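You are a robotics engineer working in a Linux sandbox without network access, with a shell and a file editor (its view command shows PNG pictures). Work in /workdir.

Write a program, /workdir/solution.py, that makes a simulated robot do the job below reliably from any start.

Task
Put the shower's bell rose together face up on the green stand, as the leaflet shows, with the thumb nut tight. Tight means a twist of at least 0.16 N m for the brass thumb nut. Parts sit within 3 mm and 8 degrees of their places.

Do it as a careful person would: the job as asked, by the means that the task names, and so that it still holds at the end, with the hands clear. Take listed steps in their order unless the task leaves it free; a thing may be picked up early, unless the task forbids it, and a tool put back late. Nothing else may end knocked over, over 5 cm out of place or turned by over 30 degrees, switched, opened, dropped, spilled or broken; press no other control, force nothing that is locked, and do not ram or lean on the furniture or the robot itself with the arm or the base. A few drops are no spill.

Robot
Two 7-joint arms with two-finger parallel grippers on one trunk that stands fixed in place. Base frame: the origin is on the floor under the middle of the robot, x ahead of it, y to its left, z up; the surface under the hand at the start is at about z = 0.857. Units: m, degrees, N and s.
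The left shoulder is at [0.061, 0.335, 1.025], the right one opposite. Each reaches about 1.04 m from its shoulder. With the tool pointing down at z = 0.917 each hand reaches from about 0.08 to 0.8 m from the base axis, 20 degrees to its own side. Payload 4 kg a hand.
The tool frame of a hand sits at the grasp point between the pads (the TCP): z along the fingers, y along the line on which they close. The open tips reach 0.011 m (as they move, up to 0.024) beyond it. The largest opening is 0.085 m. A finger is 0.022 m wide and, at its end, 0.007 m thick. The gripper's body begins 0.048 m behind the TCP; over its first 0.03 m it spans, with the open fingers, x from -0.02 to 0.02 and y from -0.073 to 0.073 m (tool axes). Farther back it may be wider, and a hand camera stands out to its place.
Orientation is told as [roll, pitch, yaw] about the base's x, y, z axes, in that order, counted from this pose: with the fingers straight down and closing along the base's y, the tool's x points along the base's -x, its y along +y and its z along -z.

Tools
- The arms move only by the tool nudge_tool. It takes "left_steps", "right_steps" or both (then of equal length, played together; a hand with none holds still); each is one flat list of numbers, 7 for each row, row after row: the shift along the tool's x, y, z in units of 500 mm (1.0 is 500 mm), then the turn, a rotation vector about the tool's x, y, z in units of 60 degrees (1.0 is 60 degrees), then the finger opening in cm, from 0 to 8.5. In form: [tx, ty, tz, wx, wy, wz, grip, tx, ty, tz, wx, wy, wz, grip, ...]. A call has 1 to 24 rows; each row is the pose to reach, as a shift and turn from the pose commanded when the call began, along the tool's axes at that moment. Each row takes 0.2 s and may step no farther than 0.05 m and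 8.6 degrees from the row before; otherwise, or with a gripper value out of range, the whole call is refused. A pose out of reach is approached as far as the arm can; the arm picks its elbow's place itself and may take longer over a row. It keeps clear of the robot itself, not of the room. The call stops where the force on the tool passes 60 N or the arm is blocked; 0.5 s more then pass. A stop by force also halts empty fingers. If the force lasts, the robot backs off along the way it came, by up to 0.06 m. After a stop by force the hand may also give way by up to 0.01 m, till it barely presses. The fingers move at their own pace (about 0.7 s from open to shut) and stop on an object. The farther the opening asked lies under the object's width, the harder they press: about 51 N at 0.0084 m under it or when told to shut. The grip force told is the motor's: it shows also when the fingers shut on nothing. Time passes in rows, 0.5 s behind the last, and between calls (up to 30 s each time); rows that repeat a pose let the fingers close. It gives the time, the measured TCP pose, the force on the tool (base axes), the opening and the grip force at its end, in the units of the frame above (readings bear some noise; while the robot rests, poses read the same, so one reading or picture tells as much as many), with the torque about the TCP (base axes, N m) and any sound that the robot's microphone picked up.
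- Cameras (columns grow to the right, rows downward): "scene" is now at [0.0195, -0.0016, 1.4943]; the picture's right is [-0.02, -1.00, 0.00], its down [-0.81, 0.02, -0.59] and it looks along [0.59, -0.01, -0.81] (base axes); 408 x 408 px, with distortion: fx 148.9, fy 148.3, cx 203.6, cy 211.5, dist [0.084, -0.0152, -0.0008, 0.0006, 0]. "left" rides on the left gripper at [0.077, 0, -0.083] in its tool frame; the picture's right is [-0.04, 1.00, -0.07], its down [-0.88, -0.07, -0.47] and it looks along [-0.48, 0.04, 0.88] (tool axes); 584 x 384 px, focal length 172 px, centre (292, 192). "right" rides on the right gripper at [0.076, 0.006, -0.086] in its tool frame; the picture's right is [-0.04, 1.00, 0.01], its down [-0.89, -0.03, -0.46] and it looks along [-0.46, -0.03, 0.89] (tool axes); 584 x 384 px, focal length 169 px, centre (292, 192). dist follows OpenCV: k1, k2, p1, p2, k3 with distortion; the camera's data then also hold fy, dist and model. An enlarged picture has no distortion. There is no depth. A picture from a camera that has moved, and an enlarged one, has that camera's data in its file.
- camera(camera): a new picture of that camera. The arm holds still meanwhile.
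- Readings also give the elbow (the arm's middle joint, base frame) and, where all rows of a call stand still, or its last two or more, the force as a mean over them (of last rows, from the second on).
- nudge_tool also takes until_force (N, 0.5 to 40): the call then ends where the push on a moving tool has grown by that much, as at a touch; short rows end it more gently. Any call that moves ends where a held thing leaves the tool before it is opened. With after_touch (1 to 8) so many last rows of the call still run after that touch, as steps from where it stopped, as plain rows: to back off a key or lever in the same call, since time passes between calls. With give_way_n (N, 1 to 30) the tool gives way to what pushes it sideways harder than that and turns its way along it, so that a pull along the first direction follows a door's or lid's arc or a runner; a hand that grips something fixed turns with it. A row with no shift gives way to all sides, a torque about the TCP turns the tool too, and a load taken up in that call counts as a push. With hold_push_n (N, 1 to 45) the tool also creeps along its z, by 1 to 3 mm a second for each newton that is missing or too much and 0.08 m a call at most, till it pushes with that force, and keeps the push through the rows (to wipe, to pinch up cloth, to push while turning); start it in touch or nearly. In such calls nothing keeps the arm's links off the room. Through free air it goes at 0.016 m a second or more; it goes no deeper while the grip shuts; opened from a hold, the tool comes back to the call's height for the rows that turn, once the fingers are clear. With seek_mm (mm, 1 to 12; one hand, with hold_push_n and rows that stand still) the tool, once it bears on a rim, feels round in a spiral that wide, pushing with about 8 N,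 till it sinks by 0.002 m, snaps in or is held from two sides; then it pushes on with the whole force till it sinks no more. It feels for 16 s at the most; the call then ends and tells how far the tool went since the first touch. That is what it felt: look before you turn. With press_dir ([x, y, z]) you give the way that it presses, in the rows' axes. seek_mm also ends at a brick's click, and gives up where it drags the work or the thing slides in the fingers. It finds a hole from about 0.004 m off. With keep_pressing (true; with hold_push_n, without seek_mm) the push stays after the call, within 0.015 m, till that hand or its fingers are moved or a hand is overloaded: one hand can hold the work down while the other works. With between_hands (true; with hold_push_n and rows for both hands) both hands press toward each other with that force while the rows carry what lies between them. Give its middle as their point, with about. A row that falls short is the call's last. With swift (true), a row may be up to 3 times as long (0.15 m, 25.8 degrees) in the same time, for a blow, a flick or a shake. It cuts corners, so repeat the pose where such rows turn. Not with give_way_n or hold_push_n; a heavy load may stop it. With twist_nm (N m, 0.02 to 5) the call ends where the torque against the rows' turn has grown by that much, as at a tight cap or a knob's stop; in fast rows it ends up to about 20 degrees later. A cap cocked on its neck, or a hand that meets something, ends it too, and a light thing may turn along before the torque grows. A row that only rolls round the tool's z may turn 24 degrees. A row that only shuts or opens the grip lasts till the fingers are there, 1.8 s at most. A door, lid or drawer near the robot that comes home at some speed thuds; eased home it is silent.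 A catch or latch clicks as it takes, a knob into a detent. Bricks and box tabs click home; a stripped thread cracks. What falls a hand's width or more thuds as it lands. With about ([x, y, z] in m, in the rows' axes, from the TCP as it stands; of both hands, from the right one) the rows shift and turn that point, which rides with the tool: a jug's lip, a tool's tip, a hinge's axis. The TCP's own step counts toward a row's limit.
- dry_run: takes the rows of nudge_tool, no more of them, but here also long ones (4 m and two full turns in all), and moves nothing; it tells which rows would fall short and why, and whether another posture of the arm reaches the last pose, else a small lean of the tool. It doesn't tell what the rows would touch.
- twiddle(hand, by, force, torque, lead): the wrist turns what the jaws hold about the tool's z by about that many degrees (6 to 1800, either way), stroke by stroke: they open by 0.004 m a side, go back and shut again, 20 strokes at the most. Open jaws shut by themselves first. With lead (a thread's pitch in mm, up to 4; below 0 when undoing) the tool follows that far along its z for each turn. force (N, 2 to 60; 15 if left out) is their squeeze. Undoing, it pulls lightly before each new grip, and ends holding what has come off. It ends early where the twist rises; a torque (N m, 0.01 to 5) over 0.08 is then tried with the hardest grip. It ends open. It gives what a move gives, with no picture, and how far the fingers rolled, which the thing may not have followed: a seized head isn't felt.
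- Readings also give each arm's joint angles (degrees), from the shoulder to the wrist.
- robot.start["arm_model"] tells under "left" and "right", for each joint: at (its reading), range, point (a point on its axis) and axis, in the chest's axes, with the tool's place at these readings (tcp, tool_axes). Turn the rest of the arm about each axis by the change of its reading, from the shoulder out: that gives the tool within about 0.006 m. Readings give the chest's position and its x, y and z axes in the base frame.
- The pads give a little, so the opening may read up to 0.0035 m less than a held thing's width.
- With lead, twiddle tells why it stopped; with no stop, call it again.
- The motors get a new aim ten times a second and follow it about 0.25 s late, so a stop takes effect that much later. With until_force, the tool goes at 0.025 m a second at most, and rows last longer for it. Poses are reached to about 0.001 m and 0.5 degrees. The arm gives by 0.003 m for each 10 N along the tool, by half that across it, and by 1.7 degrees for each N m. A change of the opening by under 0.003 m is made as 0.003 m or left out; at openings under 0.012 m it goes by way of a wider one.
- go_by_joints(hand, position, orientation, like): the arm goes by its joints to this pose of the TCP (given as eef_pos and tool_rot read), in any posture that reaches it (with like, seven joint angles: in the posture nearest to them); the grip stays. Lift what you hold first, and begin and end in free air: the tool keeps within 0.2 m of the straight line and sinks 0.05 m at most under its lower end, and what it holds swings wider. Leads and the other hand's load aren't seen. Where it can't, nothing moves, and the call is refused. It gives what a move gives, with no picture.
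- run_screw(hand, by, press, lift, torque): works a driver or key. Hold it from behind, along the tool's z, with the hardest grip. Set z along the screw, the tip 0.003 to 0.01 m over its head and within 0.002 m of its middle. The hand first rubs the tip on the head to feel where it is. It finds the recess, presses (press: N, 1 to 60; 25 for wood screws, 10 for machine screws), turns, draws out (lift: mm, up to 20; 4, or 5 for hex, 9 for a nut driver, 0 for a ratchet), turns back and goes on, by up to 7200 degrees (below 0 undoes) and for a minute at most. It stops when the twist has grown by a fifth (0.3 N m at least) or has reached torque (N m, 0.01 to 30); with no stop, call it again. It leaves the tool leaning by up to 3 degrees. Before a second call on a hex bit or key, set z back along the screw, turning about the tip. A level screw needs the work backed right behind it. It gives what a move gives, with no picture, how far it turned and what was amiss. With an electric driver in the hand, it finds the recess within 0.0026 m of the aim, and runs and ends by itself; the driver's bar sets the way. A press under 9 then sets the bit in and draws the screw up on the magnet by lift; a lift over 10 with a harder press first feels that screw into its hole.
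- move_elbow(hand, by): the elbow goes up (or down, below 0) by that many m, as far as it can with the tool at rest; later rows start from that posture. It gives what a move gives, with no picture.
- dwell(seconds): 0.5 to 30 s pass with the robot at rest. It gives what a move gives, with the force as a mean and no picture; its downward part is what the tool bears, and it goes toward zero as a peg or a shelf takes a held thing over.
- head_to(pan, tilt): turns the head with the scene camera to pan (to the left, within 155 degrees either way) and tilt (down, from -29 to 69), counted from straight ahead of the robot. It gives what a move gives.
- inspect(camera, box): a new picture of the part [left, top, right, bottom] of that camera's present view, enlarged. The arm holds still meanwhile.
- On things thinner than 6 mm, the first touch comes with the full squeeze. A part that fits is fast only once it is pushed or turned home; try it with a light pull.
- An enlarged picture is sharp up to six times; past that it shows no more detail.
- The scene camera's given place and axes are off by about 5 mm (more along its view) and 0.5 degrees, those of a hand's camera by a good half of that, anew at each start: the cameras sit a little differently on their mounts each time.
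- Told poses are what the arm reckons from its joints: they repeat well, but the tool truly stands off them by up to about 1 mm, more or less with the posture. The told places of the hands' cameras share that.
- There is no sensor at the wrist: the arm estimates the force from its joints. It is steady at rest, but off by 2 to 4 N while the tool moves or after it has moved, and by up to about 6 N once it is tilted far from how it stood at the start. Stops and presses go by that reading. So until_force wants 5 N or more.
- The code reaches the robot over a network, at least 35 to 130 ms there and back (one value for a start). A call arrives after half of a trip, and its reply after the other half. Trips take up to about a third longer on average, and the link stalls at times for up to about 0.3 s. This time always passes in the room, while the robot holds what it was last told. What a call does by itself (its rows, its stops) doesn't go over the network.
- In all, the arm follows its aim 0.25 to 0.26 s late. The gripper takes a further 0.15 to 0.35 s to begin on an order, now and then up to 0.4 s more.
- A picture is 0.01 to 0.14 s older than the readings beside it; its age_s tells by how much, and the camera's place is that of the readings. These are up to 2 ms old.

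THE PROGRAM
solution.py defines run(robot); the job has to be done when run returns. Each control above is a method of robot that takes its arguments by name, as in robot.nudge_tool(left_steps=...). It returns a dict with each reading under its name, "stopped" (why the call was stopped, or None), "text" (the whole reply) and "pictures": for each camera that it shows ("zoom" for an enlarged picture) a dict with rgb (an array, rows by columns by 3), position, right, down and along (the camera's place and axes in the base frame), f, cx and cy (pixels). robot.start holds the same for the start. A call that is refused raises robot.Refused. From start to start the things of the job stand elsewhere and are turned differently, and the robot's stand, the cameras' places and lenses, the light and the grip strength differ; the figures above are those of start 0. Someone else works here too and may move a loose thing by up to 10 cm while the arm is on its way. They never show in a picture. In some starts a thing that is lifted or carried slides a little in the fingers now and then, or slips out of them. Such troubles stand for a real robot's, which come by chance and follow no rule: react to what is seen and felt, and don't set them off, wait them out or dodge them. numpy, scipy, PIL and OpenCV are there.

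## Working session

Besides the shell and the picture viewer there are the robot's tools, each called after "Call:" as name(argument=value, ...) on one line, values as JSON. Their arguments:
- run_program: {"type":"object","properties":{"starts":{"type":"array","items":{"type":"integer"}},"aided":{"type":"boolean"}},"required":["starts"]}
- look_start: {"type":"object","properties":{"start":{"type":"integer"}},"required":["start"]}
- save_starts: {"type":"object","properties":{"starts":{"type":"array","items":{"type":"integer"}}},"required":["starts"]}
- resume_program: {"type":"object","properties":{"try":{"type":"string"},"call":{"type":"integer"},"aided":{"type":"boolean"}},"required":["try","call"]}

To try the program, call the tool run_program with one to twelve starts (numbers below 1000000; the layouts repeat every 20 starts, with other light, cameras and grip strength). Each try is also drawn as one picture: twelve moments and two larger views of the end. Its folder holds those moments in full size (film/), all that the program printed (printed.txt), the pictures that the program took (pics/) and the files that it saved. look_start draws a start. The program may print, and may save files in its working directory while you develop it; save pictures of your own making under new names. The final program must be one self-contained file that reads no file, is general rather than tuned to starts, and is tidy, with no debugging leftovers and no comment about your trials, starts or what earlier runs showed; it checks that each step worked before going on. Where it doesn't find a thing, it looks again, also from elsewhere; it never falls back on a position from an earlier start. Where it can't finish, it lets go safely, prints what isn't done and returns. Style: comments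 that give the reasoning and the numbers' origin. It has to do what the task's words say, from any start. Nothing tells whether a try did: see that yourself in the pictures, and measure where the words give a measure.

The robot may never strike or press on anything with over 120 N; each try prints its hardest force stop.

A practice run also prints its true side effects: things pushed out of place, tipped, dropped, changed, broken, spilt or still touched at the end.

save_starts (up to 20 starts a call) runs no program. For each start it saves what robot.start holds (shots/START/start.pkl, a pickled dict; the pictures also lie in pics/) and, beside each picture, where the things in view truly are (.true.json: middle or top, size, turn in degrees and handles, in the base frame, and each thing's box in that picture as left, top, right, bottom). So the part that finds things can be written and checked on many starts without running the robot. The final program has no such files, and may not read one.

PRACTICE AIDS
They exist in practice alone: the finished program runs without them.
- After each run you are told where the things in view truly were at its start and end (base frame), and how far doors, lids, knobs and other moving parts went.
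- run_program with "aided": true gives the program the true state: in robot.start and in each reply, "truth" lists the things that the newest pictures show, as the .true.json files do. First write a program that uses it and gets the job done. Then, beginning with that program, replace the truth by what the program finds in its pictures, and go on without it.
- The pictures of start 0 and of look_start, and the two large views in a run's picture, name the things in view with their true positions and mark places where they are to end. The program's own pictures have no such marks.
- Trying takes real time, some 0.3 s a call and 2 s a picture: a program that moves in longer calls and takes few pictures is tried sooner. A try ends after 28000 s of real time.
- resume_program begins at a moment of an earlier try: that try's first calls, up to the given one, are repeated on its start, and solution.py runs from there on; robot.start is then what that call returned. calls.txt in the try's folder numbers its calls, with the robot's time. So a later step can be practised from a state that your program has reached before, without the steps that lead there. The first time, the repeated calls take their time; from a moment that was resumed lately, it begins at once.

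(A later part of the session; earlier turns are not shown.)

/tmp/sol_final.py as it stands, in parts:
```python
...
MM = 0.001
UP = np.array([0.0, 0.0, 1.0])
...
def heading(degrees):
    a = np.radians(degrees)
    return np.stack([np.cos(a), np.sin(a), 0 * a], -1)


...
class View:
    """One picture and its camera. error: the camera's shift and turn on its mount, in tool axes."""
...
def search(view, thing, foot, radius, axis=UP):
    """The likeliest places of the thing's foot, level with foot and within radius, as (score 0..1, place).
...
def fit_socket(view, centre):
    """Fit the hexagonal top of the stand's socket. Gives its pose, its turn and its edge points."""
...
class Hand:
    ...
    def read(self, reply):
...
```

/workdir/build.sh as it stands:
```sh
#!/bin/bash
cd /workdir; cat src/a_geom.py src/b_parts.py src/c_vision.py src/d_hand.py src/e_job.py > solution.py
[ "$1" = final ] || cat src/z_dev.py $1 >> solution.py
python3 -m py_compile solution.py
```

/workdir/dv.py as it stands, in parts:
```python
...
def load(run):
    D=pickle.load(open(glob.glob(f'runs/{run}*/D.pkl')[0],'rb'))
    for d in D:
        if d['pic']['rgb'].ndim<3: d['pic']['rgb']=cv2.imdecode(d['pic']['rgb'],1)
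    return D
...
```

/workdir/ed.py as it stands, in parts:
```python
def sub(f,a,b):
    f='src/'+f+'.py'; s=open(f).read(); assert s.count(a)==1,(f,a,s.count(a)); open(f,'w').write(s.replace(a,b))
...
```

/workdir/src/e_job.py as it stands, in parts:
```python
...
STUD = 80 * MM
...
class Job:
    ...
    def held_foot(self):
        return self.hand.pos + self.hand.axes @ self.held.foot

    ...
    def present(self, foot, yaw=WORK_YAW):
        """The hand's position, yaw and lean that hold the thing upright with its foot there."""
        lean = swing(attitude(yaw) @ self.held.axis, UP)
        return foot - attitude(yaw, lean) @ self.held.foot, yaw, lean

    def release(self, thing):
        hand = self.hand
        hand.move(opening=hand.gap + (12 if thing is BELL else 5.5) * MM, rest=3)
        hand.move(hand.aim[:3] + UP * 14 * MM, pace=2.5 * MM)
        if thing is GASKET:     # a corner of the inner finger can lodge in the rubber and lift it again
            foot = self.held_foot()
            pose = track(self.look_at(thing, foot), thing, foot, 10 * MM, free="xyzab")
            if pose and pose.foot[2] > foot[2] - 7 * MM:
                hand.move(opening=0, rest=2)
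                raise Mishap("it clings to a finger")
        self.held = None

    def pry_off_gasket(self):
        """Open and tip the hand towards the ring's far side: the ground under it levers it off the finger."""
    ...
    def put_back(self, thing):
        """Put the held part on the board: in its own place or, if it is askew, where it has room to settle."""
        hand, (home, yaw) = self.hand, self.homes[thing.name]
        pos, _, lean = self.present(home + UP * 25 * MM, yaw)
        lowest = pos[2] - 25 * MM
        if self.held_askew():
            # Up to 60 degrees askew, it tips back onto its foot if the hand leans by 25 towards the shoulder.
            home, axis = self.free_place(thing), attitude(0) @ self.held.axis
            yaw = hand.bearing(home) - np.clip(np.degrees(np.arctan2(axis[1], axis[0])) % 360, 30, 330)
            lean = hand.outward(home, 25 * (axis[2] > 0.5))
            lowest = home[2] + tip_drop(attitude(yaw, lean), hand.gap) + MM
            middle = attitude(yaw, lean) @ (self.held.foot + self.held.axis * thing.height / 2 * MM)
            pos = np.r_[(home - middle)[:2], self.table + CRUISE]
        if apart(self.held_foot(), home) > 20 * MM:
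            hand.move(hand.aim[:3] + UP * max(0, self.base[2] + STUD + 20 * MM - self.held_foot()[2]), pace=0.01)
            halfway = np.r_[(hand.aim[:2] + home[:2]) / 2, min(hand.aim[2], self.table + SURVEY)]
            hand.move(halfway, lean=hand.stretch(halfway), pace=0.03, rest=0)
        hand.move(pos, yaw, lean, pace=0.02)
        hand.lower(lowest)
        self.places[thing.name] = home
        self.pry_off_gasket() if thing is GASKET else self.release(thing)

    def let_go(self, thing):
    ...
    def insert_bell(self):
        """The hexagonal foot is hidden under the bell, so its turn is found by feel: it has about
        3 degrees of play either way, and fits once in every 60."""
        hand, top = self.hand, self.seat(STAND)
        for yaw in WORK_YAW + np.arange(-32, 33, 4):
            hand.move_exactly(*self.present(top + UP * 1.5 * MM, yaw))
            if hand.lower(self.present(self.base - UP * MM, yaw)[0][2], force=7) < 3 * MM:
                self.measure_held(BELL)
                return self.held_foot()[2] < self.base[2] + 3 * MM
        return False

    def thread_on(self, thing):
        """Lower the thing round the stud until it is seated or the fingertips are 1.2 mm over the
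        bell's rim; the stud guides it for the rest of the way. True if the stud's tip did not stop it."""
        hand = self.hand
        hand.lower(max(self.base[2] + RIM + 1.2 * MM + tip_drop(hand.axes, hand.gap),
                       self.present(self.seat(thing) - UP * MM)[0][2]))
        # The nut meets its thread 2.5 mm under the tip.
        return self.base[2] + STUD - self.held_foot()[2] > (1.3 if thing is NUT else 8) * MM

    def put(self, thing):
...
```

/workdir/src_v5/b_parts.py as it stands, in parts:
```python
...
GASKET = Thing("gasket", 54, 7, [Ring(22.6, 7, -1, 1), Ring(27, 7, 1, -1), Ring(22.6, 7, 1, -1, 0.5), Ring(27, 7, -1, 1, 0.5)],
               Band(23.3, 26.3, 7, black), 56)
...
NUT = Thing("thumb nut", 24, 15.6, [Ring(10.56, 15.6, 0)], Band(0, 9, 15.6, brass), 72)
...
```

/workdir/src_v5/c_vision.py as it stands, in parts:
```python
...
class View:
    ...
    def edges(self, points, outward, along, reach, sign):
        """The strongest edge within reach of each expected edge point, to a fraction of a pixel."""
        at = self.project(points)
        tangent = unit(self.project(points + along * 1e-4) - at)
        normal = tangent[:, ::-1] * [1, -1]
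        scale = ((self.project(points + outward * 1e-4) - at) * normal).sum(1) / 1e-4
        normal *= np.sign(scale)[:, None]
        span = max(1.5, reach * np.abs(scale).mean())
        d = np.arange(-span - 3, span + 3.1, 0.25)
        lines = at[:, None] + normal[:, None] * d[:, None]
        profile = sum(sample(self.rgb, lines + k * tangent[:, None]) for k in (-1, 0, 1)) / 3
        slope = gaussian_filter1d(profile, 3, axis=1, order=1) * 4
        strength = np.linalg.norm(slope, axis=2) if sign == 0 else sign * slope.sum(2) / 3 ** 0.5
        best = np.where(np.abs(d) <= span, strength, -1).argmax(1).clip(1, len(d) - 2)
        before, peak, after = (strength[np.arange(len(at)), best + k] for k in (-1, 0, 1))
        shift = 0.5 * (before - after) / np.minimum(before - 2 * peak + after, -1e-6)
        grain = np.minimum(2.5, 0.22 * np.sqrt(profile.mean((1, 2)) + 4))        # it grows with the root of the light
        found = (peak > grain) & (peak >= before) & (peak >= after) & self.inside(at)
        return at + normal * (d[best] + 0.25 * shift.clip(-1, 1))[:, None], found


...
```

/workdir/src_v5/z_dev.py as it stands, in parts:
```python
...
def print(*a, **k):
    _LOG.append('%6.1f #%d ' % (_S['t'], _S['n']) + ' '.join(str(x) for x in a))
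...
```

Call:
run_program(starts=[80,44,47,52], aided=true)

```text
start 80: the program ran to its end; ended at 952 s after 551 calls; force stops 0; side effects: none; picture: runs/044_start80/film.png
truly, at the start (base frame, m): green holding stand middle [0.469, -0.172, 0.873], turned -157.0 degrees; chrome bell middle [0.492, -0.001, 0.903], turned 131.0 degrees; green flow limiter middle [0.401, -0.011, 0.868], turned -156.0 degrees; yellow grit screen middle [0.401, 0.099, 0.867], turned 52.0 degrees; white spreader disc middle [0.408, 0.166, 0.87], turned -47.0 degrees; black rubber gasket middle [0.46, 0.197, 0.866], turned 100.0 degrees; grey nozzle plate middle [0.481, 0.104, 0.867], turned 40.0 degrees; brass thumb nut middle [0.391, 0.061, 0.871], turned 31.0 degrees; mini shower gel bottle flip top middle [0.619, -0.208, 0.931], turned to -0.0 degrees (shut 0.0, open 150.0); mini shower gel bottle flip top middle [0.62, -0.257, 0.931], turned to -0.0 degrees (shut 0.0, open 150.0); mini shower gel bottle middle [0.619, -0.208, 0.891], turned -85.0 degrees; mini shower gel bottle flip top middle [0.626, -0.307, 0.931], turned to -0.0 degrees (shut 0.0, open 150.0); mini shower gel bottle middle [0.621, -0.257, 0.891], turned -85.0 degrees; blue parts board middle [0.442, 0.084, 0.863], turned -83.0 degrees; nail brush middle [0.604, -0.037, 0.872], turned 90.0 degrees; mini shower gel bottle middle [0.627, -0.307, 0.891], turned -85.0 degrees
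truly, at the end (base frame, m): green holding stand middle [0.469, -0.173, 0.873], turned -159.0 degrees; chrome bell middle [0.469, -0.173, 0.917], turned 139.0 degrees; green flow limiter middle [0.469, -0.174, 0.91], turned -139.0 degrees; yellow grit screen middle [0.469, -0.173, 0.919], turned 51.0 degrees; white spreader disc middle [0.469, -0.173, 0.931], turned -1.0 degrees; black rubber gasket middle [0.469, -0.172, 0.936], turned 95.0 degrees; grey nozzle plate middle [0.47, -0.173, 0.944], turned -23.0 degrees; brass thumb nut middle [0.469, -0.173, 0.956], turned -8.0 degrees; mini shower gel bottle flip top middle [0.619, -0.208, 0.931], turned to -0.0 degrees (shut 0.0, open 150.0); mini shower gel bottle flip top middle [0.62, -0.257, 0.931], turned to -0.0 degrees (shut 0.0, open 150.0); mini shower gel bottle middle [0.619, -0.208, 0.891], turned -85.0 degrees; mini shower gel bottle flip top middle [0.626, -0.307, 0.931], turned to -0.0 degrees (shut 0.0, open 150.0); mini shower gel bottle middle [0.621, -0.257, 0.891], turned -85.0 degrees; empty soap pack middle [0.642, -0.133, 0.878], turned -65.0 degrees; mini shower gel bottle middle [0.627, -0.307, 0.891], turned -85.0 degrees; nail brush middle [0.604, -0.037, 0.872], turned 90.0 degrees
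truly, parts that move: mini shower gel bottle flip top turns from 0 (shut) to 150 (open) degrees: -0 at the start, -0 to -0 on the way, -0 at the end; mini shower gel bottle flip top turns from 0 (shut) to 150 (open) degrees: -0 at the start, -0 to -0 on the way, -0 at the end; mini shower gel bottle flip top turns from 0 (shut) to 150 (open) degrees: -0 at the start, -0 to -0 on the way, -0 at the end; left top bench drawer slides from 0 (shut) to 400 (open) mm: 0 at the start, 0 to 0 on the way, 0 at the end; mini shower gel bottle flip top turns from 0 (shut) to 150 (open) degrees: -0 at the start, -0 to -0 on the way, -0 at the end
 164.6 #132 The flow limiter: test.
 286.4 #221 The spreader disc: test.
 380.0 #283 The gasket: test.
 477.2 #355 The nozzle plate: test.
 562.7 #418 The thumb nut: test.
 950.5 #550 Done.

start 44: the program ran to its end; ended at 1024 s after 557 calls; force stops 0; side effects: none; picture: runs/044_start44/film.png
truly, at the start (base frame, m): green holding stand middle [0.477, -0.193, 0.878], turned 96.0 degrees; chrome bell middle [0.464, 0.02, 0.908], turned -71.0 degrees; green flow limiter middle [0.367, -0.021, 0.873], turned -65.0 degrees; yellow grit screen middle [0.332, 0.111, 0.873], turned 30.0 degrees; white spreader disc middle [0.318, 0.176, 0.876], turned 64.0 degrees; black rubber gasket middle [0.401, 0.203, 0.872], turned -45.0 degrees; grey nozzle plate middle [0.432, 0.131, 0.873], turned -117.0 degrees; brass thumb nut middle [0.371, 0.06, 0.876], turned 87.0 degrees; blue parts board middle [0.405, 0.099, 0.868], turned -77.0 degrees; mini shower gel bottle flip top middle [0.582, -0.198, 0.936], turned to -0.0 degrees (shut 0.0, open 150.0); mini shower gel bottle flip top middle [0.584, -0.247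, 0.936], turned to -0.0 degrees (shut 0.0, open 150.0); mini shower gel bottle flip top middle [0.589, -0.296, 0.936], turned to -0.0 degrees (shut 0.0, open 150.0); mini shower gel bottle middle [0.583, -0.198, 0.897], turned -86.0 degrees; mini shower gel bottle middle [0.585, -0.247, 0.897], turned -86.0 degrees; comb middle [0.572, 0.134, 0.865], turned 98.0 degrees; mini shower gel bottle middle [0.59, -0.296, 0.897], turned -86.0 degrees
truly, at the end (base frame, m): green holding stand middle [0.477, -0.193, 0.878], turned 96.0 degrees; chrome bell middle [0.477, -0.192, 0.922], turned -84.0 degrees; green flow limiter middle [0.476, -0.192, 0.915], turned 24.0 degrees; yellow grit screen middle [0.477, -0.192, 0.925], turned 112.0 degrees; white spreader disc middle [0.477, -0.192, 0.937], turned 136.0 degrees; black rubber gasket middle [0.477, -0.192, 0.941], turned -19.0 degrees; grey nozzle plate middle [0.477, -0.193, 0.949], turned -91.0 degrees; brass thumb nut middle [0.477, -0.192, 0.962], turned 94.0 degrees; mini shower gel bottle flip top middle [0.582, -0.198, 0.936], turned to -0.0 degrees (shut 0.0, open 150.0); mini shower gel bottle flip top middle [0.584, -0.247, 0.936], turned to -0.0 degrees (shut 0.0, open 150.0); mini shower gel bottle flip top middle [0.589, -0.296, 0.936], turned to -0.0 degrees (shut 0.0, open 150.0); mini shower gel bottle middle [0.583, -0.198, 0.897], turned -86.0 degrees; mini shower gel bottle middle [0.585, -0.247, 0.897], turned -86.0 degrees; mini shower gel bottle middle [0.59, -0.296, 0.897], turned -86.0 degrees; empty soap pack middle [0.607, -0.122, 0.883], turned -66.0 degrees; nail brush middle [0.569, -0.027, 0.877], turned 89.0 degrees
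truly, parts that move: mini shower gel bottle flip top turns from 0 (shut) to 150 (open) degrees: -0 at the start, -0 to -0 on the way, -0 at the end; mini shower gel bottle flip top turns from 0 (shut) to 150 (open) degrees: -0 at the start, -0 to -0 on the way, -0 at the end; mini shower gel bottle flip top turns from 0 (shut) to 150 (open) degrees: -0 at the start, -0 to -0 on the way, -0 at the end; left top bench drawer slides from 0 (shut) to 400 (open) mm: 0 at the start, 0 to 0 on the way, 0 at the end; mini shower gel bottle flip top turns from 0 (shut) to 150 (open) degrees: -0 at the start, -0 to -0 on the way, -0 at the end
 137.2 #106 The flow limiter: test.
 268.4 #200 The spreader disc: test.
 366.0 #264 The gasket: test.
 456.0 #327 The nozzle plate: test.
 544.2 #388 The thumb nut: test.
 591.6 #418 The thumb nut: the fingers did not close on it.
1016.9 #556 Done.

start 47: the program ran to its end; ended at 1002 s after 545 calls; force stops 0; side effects: none; picture: runs/044_start47/film.png
truly, at the start (base frame, m): green holding stand middle [0.376, -0.271, 0.876], turned -44.0 degrees; chrome bell middle [0.339, -0.066, 0.906], turned -43.0 degrees; green flow limiter middle [0.26, -0.046, 0.871], turned -92.0 degrees; yellow grit screen middle [0.258, 0.047, 0.87], turned 96.0 degrees; white spreader disc middle [0.264, 0.115, 0.873], turned 163.0 degrees; black rubber gasket middle [0.323, 0.134, 0.869], turned -43.0 degrees; grey nozzle plate middle [0.344, 0.019, 0.87], turned -179.0 degrees; brass thumb nut middle [0.245, 0.001, 0.874], turned 1.0 degrees; empty bulb box middle [0.539, 0.177, 0.938], turned -92.0 degrees; comb middle [0.53, 0.04, 0.863], turned 110.0 degrees; mini shower gel bottle flip top middle [0.497,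 -0.285, 0.934], turned to -0.0 degrees (shut 0.0, open 150.0); mini shower gel bottle flip top middle [0.5, -0.334, 0.934], turned to -0.0 degrees (shut 0.0, open 150.0); mini shower gel bottle flip top middle [0.508, -0.384, 0.934], turned to -0.0 degrees (shut 0.0, open 150.0); blue parts board middle [0.298, 0.024, 0.866], turned -89.0 degrees; mini shower gel bottle middle [0.498, -0.285, 0.894], turned -83.0 degrees; nail brush middle [0.477, -0.115, 0.875], turned 92.0 degrees
truly, at the end (base frame, m): green holding stand middle [0.376, -0.271, 0.876], turned -44.0 degrees; chrome bell middle [0.376, -0.271, 0.92], turned -46.0 degrees; green flow limiter middle [0.377, -0.271, 0.913], turned -89.0 degrees; yellow grit screen middle [0.377, -0.271, 0.922], turned 94.0 degrees; white spreader disc middle [0.376, -0.271, 0.934], turned -139.0 degrees; black rubber gasket middle [0.376, -0.271, 0.939], turned -20.0 degrees; grey nozzle plate middle [0.376, -0.272, 0.947], turned 125.0 degrees; brass thumb nut middle [0.376, -0.271, 0.959], turned -11.0 degrees; mini shower gel bottle flip top middle [0.497, -0.285, 0.934], turned to -0.0 degrees (shut 0.0, open 150.0); mini shower gel bottle flip top middle [0.5, -0.334, 0.934], turned to -0.0 degrees (shut 0.0, open 150.0); mini shower gel bottle middle [0.498, -0.285, 0.894], turned -83.0 degrees; mini shower gel bottle flip top middle [0.508, -0.384, 0.934], turned to -0.0 degrees (shut 0.0, open 150.0); mini shower gel bottle middle [0.501, -0.334, 0.894], turned -83.0 degrees; mini shower gel bottle middle [0.508, -0.384, 0.894], turned -83.0 degrees; empty soap pack middle [0.518, -0.209, 0.881], turned -63.0 degrees; nail brush middle [0.477, -0.115, 0.875], turned 92.0 degrees
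truly, parts that move: mini shower gel bottle flip top turns from 0 (shut) to 150 (open) degrees: -0 at the start, -0 to -0 on the way, -0 at the end; mini shower gel bottle flip top turns from 0 (shut) to 150 (open) degrees: -0 at the start, -0 to -0 on the way, -0 at the end; mini shower gel bottle flip top turns from 0 (shut) to 150 (open) degrees: -0 at the start, -0 to -0 on the way, -0 at the end; left top bench drawer slides from 0 (shut) to 400 (open) mm: 0 at the start, 0 to 0 on the way, 0 at the end; mini shower gel bottle flip top turns from 0 (shut) to 150 (open) degrees: -0 at the start, -0 to -0 on the way, -0 at the end
 164.4 #122 The flow limiter: test.
 294.4 #216 The spreader disc: test.
 387.8 #276 The gasket: test.
 484.4 #342 The nozzle plate: test.
 577.6 #407 The thumb nut: test.
 996.9 #544 Done.

start 52: the program ran to its end; ended at 1011 s after 571 calls; force stops 0; side effects: none; picture: runs/044_start52/film.png
truly, at the start (base frame, m): green holding stand middle [0.442, -0.254, 0.882], turned 51.0 degrees; chrome bell middle [0.48, -0.076, 0.912], turned -3.0 degrees; green flow limiter middle [0.375, -0.079, 0.877], turned -87.0 degrees; yellow grit screen middle [0.4, 0.038, 0.877], turned -36.0 degrees; white spreader disc middle [0.41, 0.108, 0.88], turned 95.0 degrees; black rubber gasket middle [0.478, 0.016, 0.876], turned -100.0 degrees; grey nozzle plate middle [0.485, 0.086, 0.877], turned 163.0 degrees; brass thumb nut middle [0.382, -0.016, 0.88], turned 61.0 degrees; blue parts board middle [0.44, 0.014, 0.872], turned -90.0 degrees; empty bulb box middle [0.691, 0.152, 0.944], turned -101.0 degrees; comb middle [0.61, 0.041, 0.869], turned 100.0 degrees; mini shower gel bottle flip top middle [0.582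, -0.3, 0.941], turned to -0.0 degrees (shut 0.0, open 150.0); nail brush middle [0.587, -0.129, 0.881], turned 83.0 degrees; mini shower gel bottle flip top middle [0.579, -0.349, 0.941], turned to -0.0 degrees (shut 0.0, open 150.0); mini shower gel bottle middle [0.583, -0.3, 0.901], turned -92.0 degrees; mini shower gel bottle flip top middle [0.579, -0.399, 0.941], turned to -0.0 degrees (shut 0.0, open 150.0)
truly, at the end (base frame, m): green holding stand middle [0.442, -0.254, 0.882], turned 51.0 degrees; chrome bell middle [0.442, -0.253, 0.927], turned -11.0 degrees; green flow limiter middle [0.441, -0.253, 0.919], turned -9.0 degrees; yellow grit screen middle [0.441, -0.254, 0.929], turned -31.0 degrees; white spreader disc middle [0.442, -0.254, 0.941], turned 119.0 degrees; black rubber gasket middle [0.441, -0.253, 0.946], turned -74.0 degrees; grey nozzle plate middle [0.441, -0.253, 0.954], turned 118.0 degrees; brass thumb nut middle [0.442, -0.253, 0.966], turned -50.0 degrees; mini shower gel bottle flip top middle [0.582, -0.3, 0.941], turned to -0.0 degrees (shut 0.0, open 150.0); mini shower gel bottle flip top middle [0.579, -0.349, 0.941], turned to -0.0 degrees (shut 0.0, open 150.0); mini shower gel bottle middle [0.583, -0.3, 0.901], turned -92.0 degrees; mini shower gel bottle flip top middle [0.579, -0.399, 0.941], turned to -0.0 degrees (shut 0.0, open 150.0); mini shower gel bottle middle [0.58, -0.349, 0.901], turned -92.0 degrees; empty soap pack middle [0.615, -0.227, 0.888], turned -72.0 degrees; mini shower gel bottle middle [0.58, -0.399, 0.901], turned -92.0 degrees; nail brush middle [0.587, -0.129, 0.881], turned 83.0 degrees
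truly, parts that move: mini shower gel bottle flip top turns from 0 (shut) to 150 (open) degrees: -0 at the start, -0 to -0 on the way, -0 at the end; mini shower gel bottle flip top turns from 0 (shut) to 150 (open) degrees: -0 at the start, -0 to -0 on the way, -0 at the end; mini shower gel bottle flip top turns from 0 (shut) to 150 (open) degrees: -0 at the start, -0 to -0 on the way, -0 at the end; left top bench drawer slides from 0 (shut) to 400 (open) mm: 0 at the start, 0 to 0 on the way, 0 at the end; mini shower gel bottle flip top turns from 0 (shut) to 150 (open) degrees: -0 at the start, -0 to -0 on the way, -0 at the end; left second bench drawer slides from 0 (shut) to 400 (open) mm: 0 at the start, 0 to 0 on the way, 0 at the end
 144.6 #113 The flow limiter: the fingers did not close on it.
 216.9 #149 The flow limiter: test.
 343.9 #243 The spreader disc: test.
 438.6 #310 The gasket: test.
 527.2 #373 The nozzle plate: test.
 615.2 #437 The thumb nut: test.
1005.1 #570 Done.
```

```bash
cd /workdir; grep -c "restart_nut joints\|pry_off_gasket joints" runs/044_*/log.txt; for s in 44 52; do n=$(grep -n "did not close" runs/044_start$s/log.txt | cut -d: -f1); sed -n "$((n-9)),$((n+12))p" runs/044_start$s/log.txt | grep -v search | cut -c1-170; echo; done; grep -h "rec .* nut.*seated" runs/044_*/log.txt | sed 's/.*ax/ax/; s/TRUE.*seated/seated/'
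```

```text
runs/044_start44/log.txt:2
runs/044_start47/log.txt:2
runs/044_start52/log.txt:2
runs/044_start80/log.txt:2
 574.5 #406 << find nozzle plate Pose([ 477.4 -193.   944.9] ax[-0.3  0.3] q0.81) gap 85.2  
 574.5 #406 >> /find:nut joints [34. 21. 18. 90. -7. 70. 75.]
 578.9 #410       rec v126 nut Pose([371.4  59.8 867.9] ax[0.4 0.1] q1.00) TRUE [371, 61] z[868, 884] yaw87 tilt0 
 578.9 #410 << find thumb nut Pose([371.4  59.8 867.9] ax[0.4 0.1] q1.00) gap 85.2  
 578.9 #410 >> /pick:nut joints [58. 28. 11. 78. -6. 74. 44.]
 578.9 #410 >> /pick:nut/choose_grasp:nut joints [58. 28. 11. 78. -6. 74. 44.]
 578.9 #411 << choose_grasp thumb nut [-115,[ 0. -0.  0.]] gap 85.2  
 584.2 #414       rec v128 nut Pose([371.6  60.1 868.4] ax[-0.1 -0.2] q1.00) TRUE [371, 61] z[868, 884] yaw87 tilt0
 591.6 #418 The thumb nut: the fingers did not close on it.
 591.6 #418 >> /let_go:nut joints [ 61.  34.  16.  89. -11.  58.  23.]
 593.4 #419 << let_go thumb nut None gap 32.0  
 593.4 #419 >> /find:nut joints [61. 28. 16. 78. -8. 75. 20.]
 596.7 #423       rec v130 nut None TRUE [377, -16] z[868, 884] yaw97 tilt0 
 596.7 #423 >> /find:nut/examine_all_round:nut joints [58. 28. 11. 78. -6. 74. 44.]
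 616.4 #435       rec v136 nut None TRUE [377, -16] z[868, 884] yaw97 tilt0 
 616.4 #435       side [131, 132, 133, 134, 135, 136] nut None TRUE [377, -16] z[868, 884] yaw97 tilt0
 616.4 #435 << examine_all_round thumb nut None gap 85.2  
 616.4 #435 >> /find:nut/overview joints [  83.   30.   57.   87.  -26.   77. -111.]
 642.0 #439 << overview  v137 gap 85.2  
 642.0 #439       newcomers ['[377.4 -15.2 865.1]', '[335.4 292.3 865.1]', '[443.4 359.8 865.1]', '[ 480.9 -129.2  865.1]', '[522.9  34.3 865.1]']
 648.2 #444       rec v139 nut Pose([377.  -16.7 868.1] ax[0.7 0.1] q1.00) TRUE [377, -16] z[868, 884] yaw97 tilt0 

 126.2 #100 << settle bell True gap 85.3  
 126.2 #100 >> /find:limiter joints [27. 14. 19. 99. -4. 68. 84.]
 129.9 #104       rec v29 limiter Pose([375.2 -79.5 872.9] ax[-0.1 -0.4] q1.00) TRUE [375, -79] z[872, 882] yaw-87 tilt0 
 129.9 #104 << find flow limiter Pose([375.2 -79.5 872.9] ax[-0.1 -0.4] q1.00) gap 85.3  
 129.9 #104 >> /pick:limiter joints [47. 15. 11. 96. -3. 69. 55.]
 129.9 #104 >> /pick:limiter/choose_grasp:limiter joints [47. 15. 11. 96. -3. 69. 55.]
 129.9 #105 << choose_grasp flow limiter [-10,[0. 0. 0.]] gap 85.3  
 136.6 #108       rec v31 limiter Pose([375.5 -79.5 872.6] ax[-0.3  0. ] q1.00) TRUE [375, -79] z[872, 882] yaw-87 tilt0
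 144.6 #113 The flow limiter: the fingers did not close on it.
 144.6 #113 >> /let_go:limiter joints [ 36.  23.  -3. 108.   1.  49. 130.]
 146.4 #114 << let_go flow limiter None gap 30.0  
 146.4 #114 >> /find:limiter joints [ 35.  15.  -4.  96.   1.  69. 130.]
 150.7 #118       rec v33 limiter None TRUE [440, -82] z[872, 882] yaw-89 tilt0 
 150.7 #118 >> /find:limiter/examine_all_round:limiter joints [43. 15.  6. 96. -2. 69. 53.]
 170.6 #130       rec v39 limiter None TRUE [440, -82] z[872, 882] yaw-89 tilt0 
 170.6 #130       side [34, 35, 36, 37, 38, 39] limiter None TRUE [440, -82] z[872, 882] yaw-89 tilt0
 170.6 #130 << examine_all_round flow limiter None gap 85.3  
 170.6 #130 >> /find:limiter/overview joints [  74.   13.   50.  104.  -10.   68. -122.]
 196.6 #134 << overview  v40 gap 85.3  
 196.6 #134       newcomers ['[442.7 -81.  869.8]', '[601.7 220.5 869.8]', '[ 241.7 -157.5  869.8]', '[598.7 189.  869.8]', '[571.7 211.5 869.8]']
 202.7 #139       rec v42 limiter Pose([439.7 -81.7 872.7] ax[-0.  -0.4] q1.00) TRUE [440, -82] z[872, 882] yaw-89 tilt0 

ax[0.2 0. ] q0.87) seated [-0.8 -0.6  3.8]
ax[-0.3 -0.4] q0.81) seated [-0.6 -0.1 -0.3]
ax[-1.   4.3] q0.73) seated [ 0.6 -1.3 -0.8]
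ax[0.3 0.3] q0.86) seated [-0.   0.5  4.4]
ax[ 0.4 -0.2] q0.86) seated [-0.2  1.4 -0. ]
ax[-0.2  0. ] q0.86) seated [-0.1 -0.1 -0.4]
ax[ 0.  -0.1] q0.92) seated [ 0.8 -0.8  4.2]
ax[-1.7 -0.2] q0.79) seated [0.8 0.1 0. ]
ax[-0.  -0.4] q0.87) seated [ 0.2 -0.2 -0.9]
ax[-1.5  1.2] q0.89) seated [-0.   0.3  4.5]
ax[-0.1 -0.4] q0.92) seated [-0.9  0.7 -0.4]
ax[-0.2 -0.2] q0.95) seated [ 0.8 -0.6 -1. ]
```

```bash
cd /workdir; cat > t18.py <<'E'
import glob,re,numpy as np
n=0
for f in sorted(glob.glob('runs/0*/log.txt')):
    L=open(f).read().split('\n'); P=[]; tag=''
    if any('MESS base' in l for l in L): continue
    for l in L:
        if '>> ' in l: tag=l.split('>> ')[1].split()[0]
        m=re.search(r'rec v\d+ (\w+) Pose\(\[\s*([-\d.]+)\s+([-\d.]+)\s+([-\d.]+)\s*\].*q([\d.]+)\)',l)
        if m and float(m.group(5))>0.8 and (m.group(1)=='stand' or 'seated' in l): P.append((l[:12],tag,np.array([float(m.group(2)),float(m.group(3))])))
    if len(P)>6: n+=1
    for a,b in zip(P,P[1:]):
        if np.linalg.norm(a[2]-b[2])>15: print(f[5:16],a[0],a[1],'->',b[0],b[1],(b[2]-a[2]).round(0))
print(n)
E
python3 t18.py; grep -l "did not close\|no longer where" runs/0*/log.txt | wc -l
```

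```text
032_start41   21.2 #12   /calibrate/find:stand ->   64.8 #41   /calibrate/find:stand [-54. -34.]
033_start61   20.4 #12   /calibrate/find:stand ->   61.5 #39   /calibrate/find:stand [60.  4.]
034_start69   39.6 #16   /calibrate/find:stand ->   81.3 #44   /calibrate/find:stand [-57.  12.]
037_start65   27.9 #16   /calibrate/find:stand ->   68.0 #43   /calibrate/find:stand [27. -5.]
040_start69   39.6 #16   /calibrate/find:stand ->   81.5 #44   /calibrate/find:stand [53. 27.]
25
27
```

```bash
cd /workdir; ./build.sh final; cp solution.py /tmp/sol_final.py; cat > t19.py <<'E'
import sys,pickle,glob,re,numpy as np,cv2
sys.path.insert(0,'/tmp'); from sol_final import *
ims=[]
for run in sorted(glob.glob('runs/04[1-4]_*')):
    D=pickle.load(open(run+'/D.pkl','rb'))
    vs=[d for d in D if d['tag']=='/settle:bell'][-2:]
    row=run[5:]
    for d in vs:
        v=View(dict(d['pic'],rgb=cv2.imdecode(d['pic']['rgb'],1)),d['R'],d['err'])
        top=d['point']-UP*(0.06-0.0115)
        p=fit_socket(v,top)[0]
        false=[fit_socket(v,top+heading(a)*0.015)[0].quality for a in range(0,360,45)]
        row+=' | q%.2f d%s false %.2f'%(p.quality,((p.foot-top)/MM).round(1),max(false))
        if len(ims)<6: ims.append(v.rgb.astype(np.uint8))
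    print(row)
cv2.imwrite('/tmp/m.png',np.vstack([np.hstack(ims[i:i+2]) for i in (0,2,4)])[...,::-1])
E
python3 t19.py
```

```text
041_start41 | q0.17 d[-0.1  1.5 -1.2] false 0.17 | q0.22 d[ -0.1  -5.2 -14.5] false 0.18
041_start48 | q0.28 d[ 0.4  0.  -0.9] false 0.29 | q0.32 d[0.1 0.3 0.9] false 0.25
041_start54 | q0.14 d[-0.2  0.7 -4.1] false 0.24 | q0.24 d[ 0.  -1.4 -4.2] false 0.19
041_start56 | q0.16 d[-0.5  0.4 -3.4] false 0.22 | q0.16 d[-0.4  0.3  1.6] false 0.24
041_start59 | q0.23 d[ 1.9 -0.3 -8.3] false 0.21 | q0.21 d[0.2 0.8 0.3] false 0.30
042_start76 | q0.18 d[-2.2  1.6  6.7] false 0.23 | q0.24 d[-0.3 -2.8 -7.8] false 0.25
042_start77 | q0.25 d[-1.5  0.9 -1.1] false 0.27 | q0.33 d[0.4 0.  0.3] false 0.24
042_start78 | q0.21 d[ 0.7 -1.8 -5.8] false 0.18 | q0.16 d[ 0.1 -3.3 -8.2] false 0.25
042_start79 | q0.20 d[ 1.4 -0.6 -8.3] false 0.17 | q0.15 d[ 0.2 -1.5 -2.8] false 0.17
042_start80 | q0.24 d[ 0.5 -0.1 -5.5] false 0.20 | q0.28 d[-0.1 -0.9 -3. ] false 0.24
042_start81 | q0.12 d[-1.5  2.   4.4] false 0.27 | q0.26 d[ 0.2 -1.7 -8.9] false 0.27
042_start82 | q0.23 d[ 0.3  0.5 -4. ] false 0.22 | q0.22 d[  0.1  -4.4 -12.3] false 0.28
042_start83 | q0.18 d[-0.6  0.5 -4.1] false 0.25 | q0.28 d[-0.1 -0.2 -0.8] false 0.21
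043_start44 | q0.16 d[ 1.1  0.4 -6. ] false 0.23 | q0.26 d[ -0.4  -3.1 -10.3] false 0.18
043_start47 | q0.17 d[-0.1 -0.8 -4.4] false 0.22 | q0.23 d[ 0.1 -2.1 -5.3] false 0.23
043_start52 | q0.20 d[ 0.   0.1 -4.4] false 0.21 | q0.15 d[-0.1 -1.5 -3.6] false 0.23
043_start80 | q0.21 d[-0.9  1.1  2.4] false 0.20 | q0.26 d[ 0.2 -1.1 -2.7] false 0.24
044_start44 | q0.16 d[ 0.2  0.4 -3.6] false 0.22 | q0.28 d[ 0.1 -2.3 -7.2] false 0.18
044_start47 | q0.21 d[-0.2 -0.8 -4.3] false 0.24 | q0.20 d[-0.1 -0.3 -0.8] false 0.20
044_start52 | q0.20 d[-0.2  0.3 -2.8] false 0.24 | q0.30 d[-0.2  0.3  2. ] false 0.21
044_start80 | q0.23 d[ 0.6  0.3 -4.7] false 0.24 | q0.30 d[ 0.2 -0.8 -2.6] false 0.23
```

View /tmp/m.png

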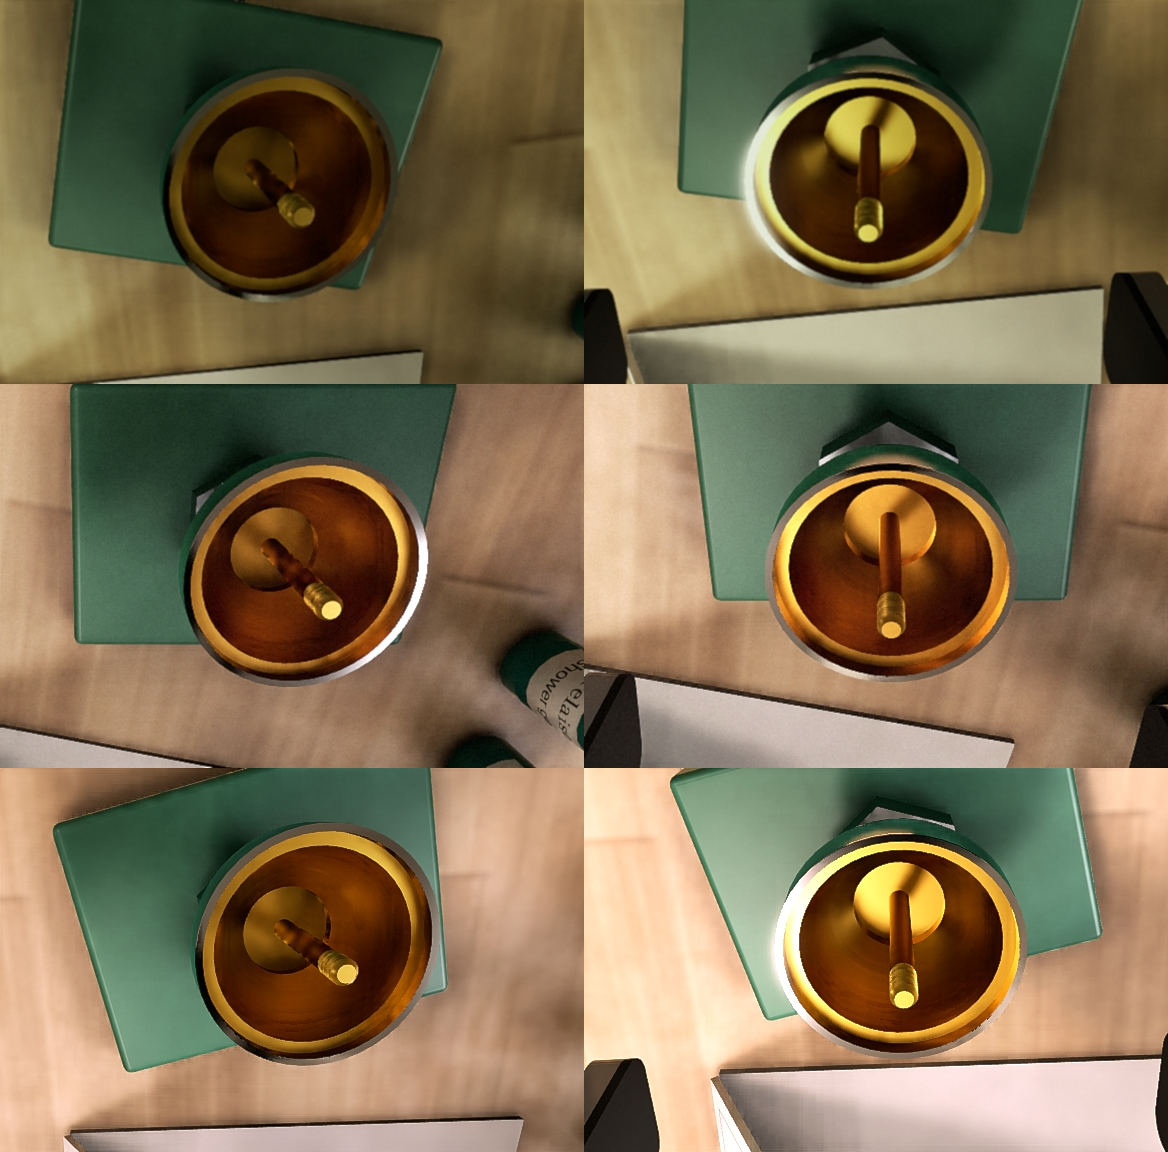

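```bash
cd /workdir; grep -h "<< thread_on thumb nut" runs/0[34]*/log.txt | sed 's/.*thumb nut //; s/gap [0-9.]* *//' | awk '{print $1, $3}' | sort -k2 -n | uniq -c | tr '\n' ';'; echo; python3 - <<'E'
import glob,re
v=[]
for f in sorted(glob.glob('/workdir/runs/0[34]*/log.txt')):
    L=open(f).read().split('\n'); top=None
    for i,l in enumerate(L):
        m=re.search(r'rec v\d+ (\w+) Pose\(\[\s*([-\d.]+)\s+([-\d.]+)\s+([-\d.]+)\s*\]',l)
        if m and m.group(1)=='stand': top=float(m.group(4))
        if m and m.group(1)=='bell': z=float(m.group(4))
        if '<< insert_bell' in l: v.append((round(z-top+11.5,1),'True' in l))
print(sorted(v))
E
```

```text
      1 True 76.4;      1 True 76.5;      1 True 76.6;      1 True 76.7;      3 True 76.8;      5 True 77.0;     10 True 77.1;      4 True 77.2;      3 True 77.3;      1 True 77.7;      1 True 77.8;      1 True 77.9;      1 False 81.1;      1 False 81.9;      1 False 87.7;      1 False 90.2;      1 False 91.1;      1 False 92.7;
[(-0.6, True), (-0.6, True), (-0.6, True), (-0.4, True), (-0.4, True), (-0.4, True), (-0.3, True), (-0.3, True), (-0.3, True), (-0.3, True), (-0.3, True), (-0.3, True), (-0.3, True), (-0.3, True), (-0.2, True), (-0.2, True), (-0.2, True), (-0.2, True), (-0.2, True), (-0.2, True), (-0.2, True), (-0.2, True), (-0.1, True), (-0.1, True), (-0.1, True), (-0.1, True), (-0.1, True), (-0.1, True), (-0.1, True), (-0.1, True), (-0.1, True), (-0.1, True), (-0.1, True), (-0.1, True), (0.0, True), (0.0, True), (0.0, True), (0.0, True), (0.0, True), (0.0, True), (0.0, True), (0.1, True), (0.1, True), (0.1, True), (0.1, True), (0.1, True), (0.1, True), (0.1, True), (0.1, True), (0.1, True), (0.1, True), (0.1, True), (0.1, True), (0.2, True), (0.2, True), (0.2, True), (0.2, True), (0.2, True), (0.4, True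), (1.2, True)]
```

```bash
cd /workdir; cat > e21.py <<'E'
from ed import *
sub('e_job','''        3 degrees of play either way, and fits once in every 60."""''','''        3 degrees of play either way, and fits once in every 60. True if the socket's floor stopped it."""''')
sub('e_job','''self.present(self.base - UP * MM, yaw)[0][2], force=7) < 3 * MM:''','''self.present(self.base - UP * 5 * MM, yaw)[0][2], force=7) < 7 * MM:''')
sub('e_job','''return self.held_foot()[2] < self.base[2] + 3 * MM''','''return abs(self.held_foot()[2] - self.base[2]) < 3 * MM''')
sub('e_job','''        # The nut meets its thread 2.5 mm under the tip.
        return self.base[2] + STUD - self.held_foot()[2] > (1.3 if thing is NUT else 8) * MM
''','''        depth = (self.base[2] + STUD - self.held_foot()[2]) / MM
        return 1.3 < depth < 7 if thing is NUT else depth > 8       # the nut meets its thread 3 mm under the tip
''')
sub('e_job','''        self.pry_off_gasket() if thing is GASKET else self.release(thing)
''','''        if thing is GASKET:
            self.pry_off_gasket()
        else:
            self.release(thing)
''')
sub('c_vision','span = max(1.5, reach * np.abs(scale).mean())','span = np.clip(reach * np.abs(scale).mean(), 1.5, 40)')
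E
PYTHONPATH=. python3 e21.py; ./build.sh final; python3 -m pyflakes solution.py 2>&1 | head; awk 'length>120{print FILENAME":"FNR": "$0}' src/a_geom.py src/b_parts.py src/c_vision.py src/d_hand.py src/e_job.py
python3 - <<'E'
import ast,re
s=open('/workdir/solution.py').read(); t=ast.parse(s)
names=set()
for n in ast.walk(t):
    if isinstance(n,(ast.FunctionDef,ast.ClassDef)): names.add(n.name)
    if isinstance(n,ast.Name) and isinstance(n.ctx,ast.Store): names.add(n.id)
    if isinstance(n,ast.Attribute) and isinstance(n.ctx,ast.Store): names.add(n.attr)
print([n for n in names if len(re.findall(r'\b'+n+r'\b',s))<2])
for f in ast.walk(t):
    if isinstance(f,ast.FunctionDef):
        st={n.id for n in ast.walk(f) if isinstance(n,ast.Name) and isinstance(n.ctx,ast.Store)}|{a.arg for a in f.args.args}
        ld={n.id for n in ast.walk(f) if isinstance(n,ast.Name) and isinstance(n.ctx,ast.Load)}
        if st-ld-{'_','self'}: print(f.name,st-ld-{'_','self'})
E
```

```text
python3.13: No module named pyflakes
src/b_parts.py:52: GASKET = Thing("gasket", 54, 7, [Ring(22.6, 7, -1, 1), Ring(27, 7, 1, -1), Ring(22.6, 7, 1, -1, 0.5), Ring(27, 7, -1, 1, 0.5)],
src/b_parts.py:59: OVERTURNED = {thing.name: thing._replace(rings=[Ring(thing.width / 2, thing.height, 0), Ring(3.45, thing.height - 1, 1)],
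src/c_vision.py:171:     return [place for value, place in peaks(score, ground + grid(cells, step), (thing.width / 2 + 20) * MM, 5) if value > 0.1]
src/c_vision.py:176:     x, first_axis, sideways = np.r_[foot / MM, 0, 0], axis, across(axis) / 20       # a tilt counts as mm at 20 mm radius
src/c_vision.py:228:             pixels, ok = view.edges((x[:3] + (outward / 2 + along * spread) * width) * MM, outward, along, reach * MM, sign)
src/c_vision.py:274:     fields = [np.dstack([*edge_field(view.rgb + DARK, (1, 0)), thing.band.colour(*(view.rgb + DARK).transpose(2, 0, 1))])
src/d_hand.py:165:         half = np.array([columns, rows]) / 2 * np.clip(size * self.lens["f"] * np.linalg.norm(d) / depth ** 2 / rows, 1 / 6, 1)
src/d_hand.py:166:         middle = np.clip(d[:2] / depth * self.lens["f"] + [self.lens["cx"], self.lens["cy"]], half, [columns, rows] - half)
src/e_job.py:204:         self.lookout = np.array([np.median(list(self.places.values()), 0)[0] + 0.04, self.base[1] + 0.15, self.table + SURVEY])
src/e_job.py:243:         lean = hand.stretch(foot + heading(hand.bearing(foot)) * (thing is GASKET) * WALL_RADIUS + UP * (tips + 65 * MM))
[]
yellow {'g'}
neutral {'g'}
chrome {'b', 'g'}
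```

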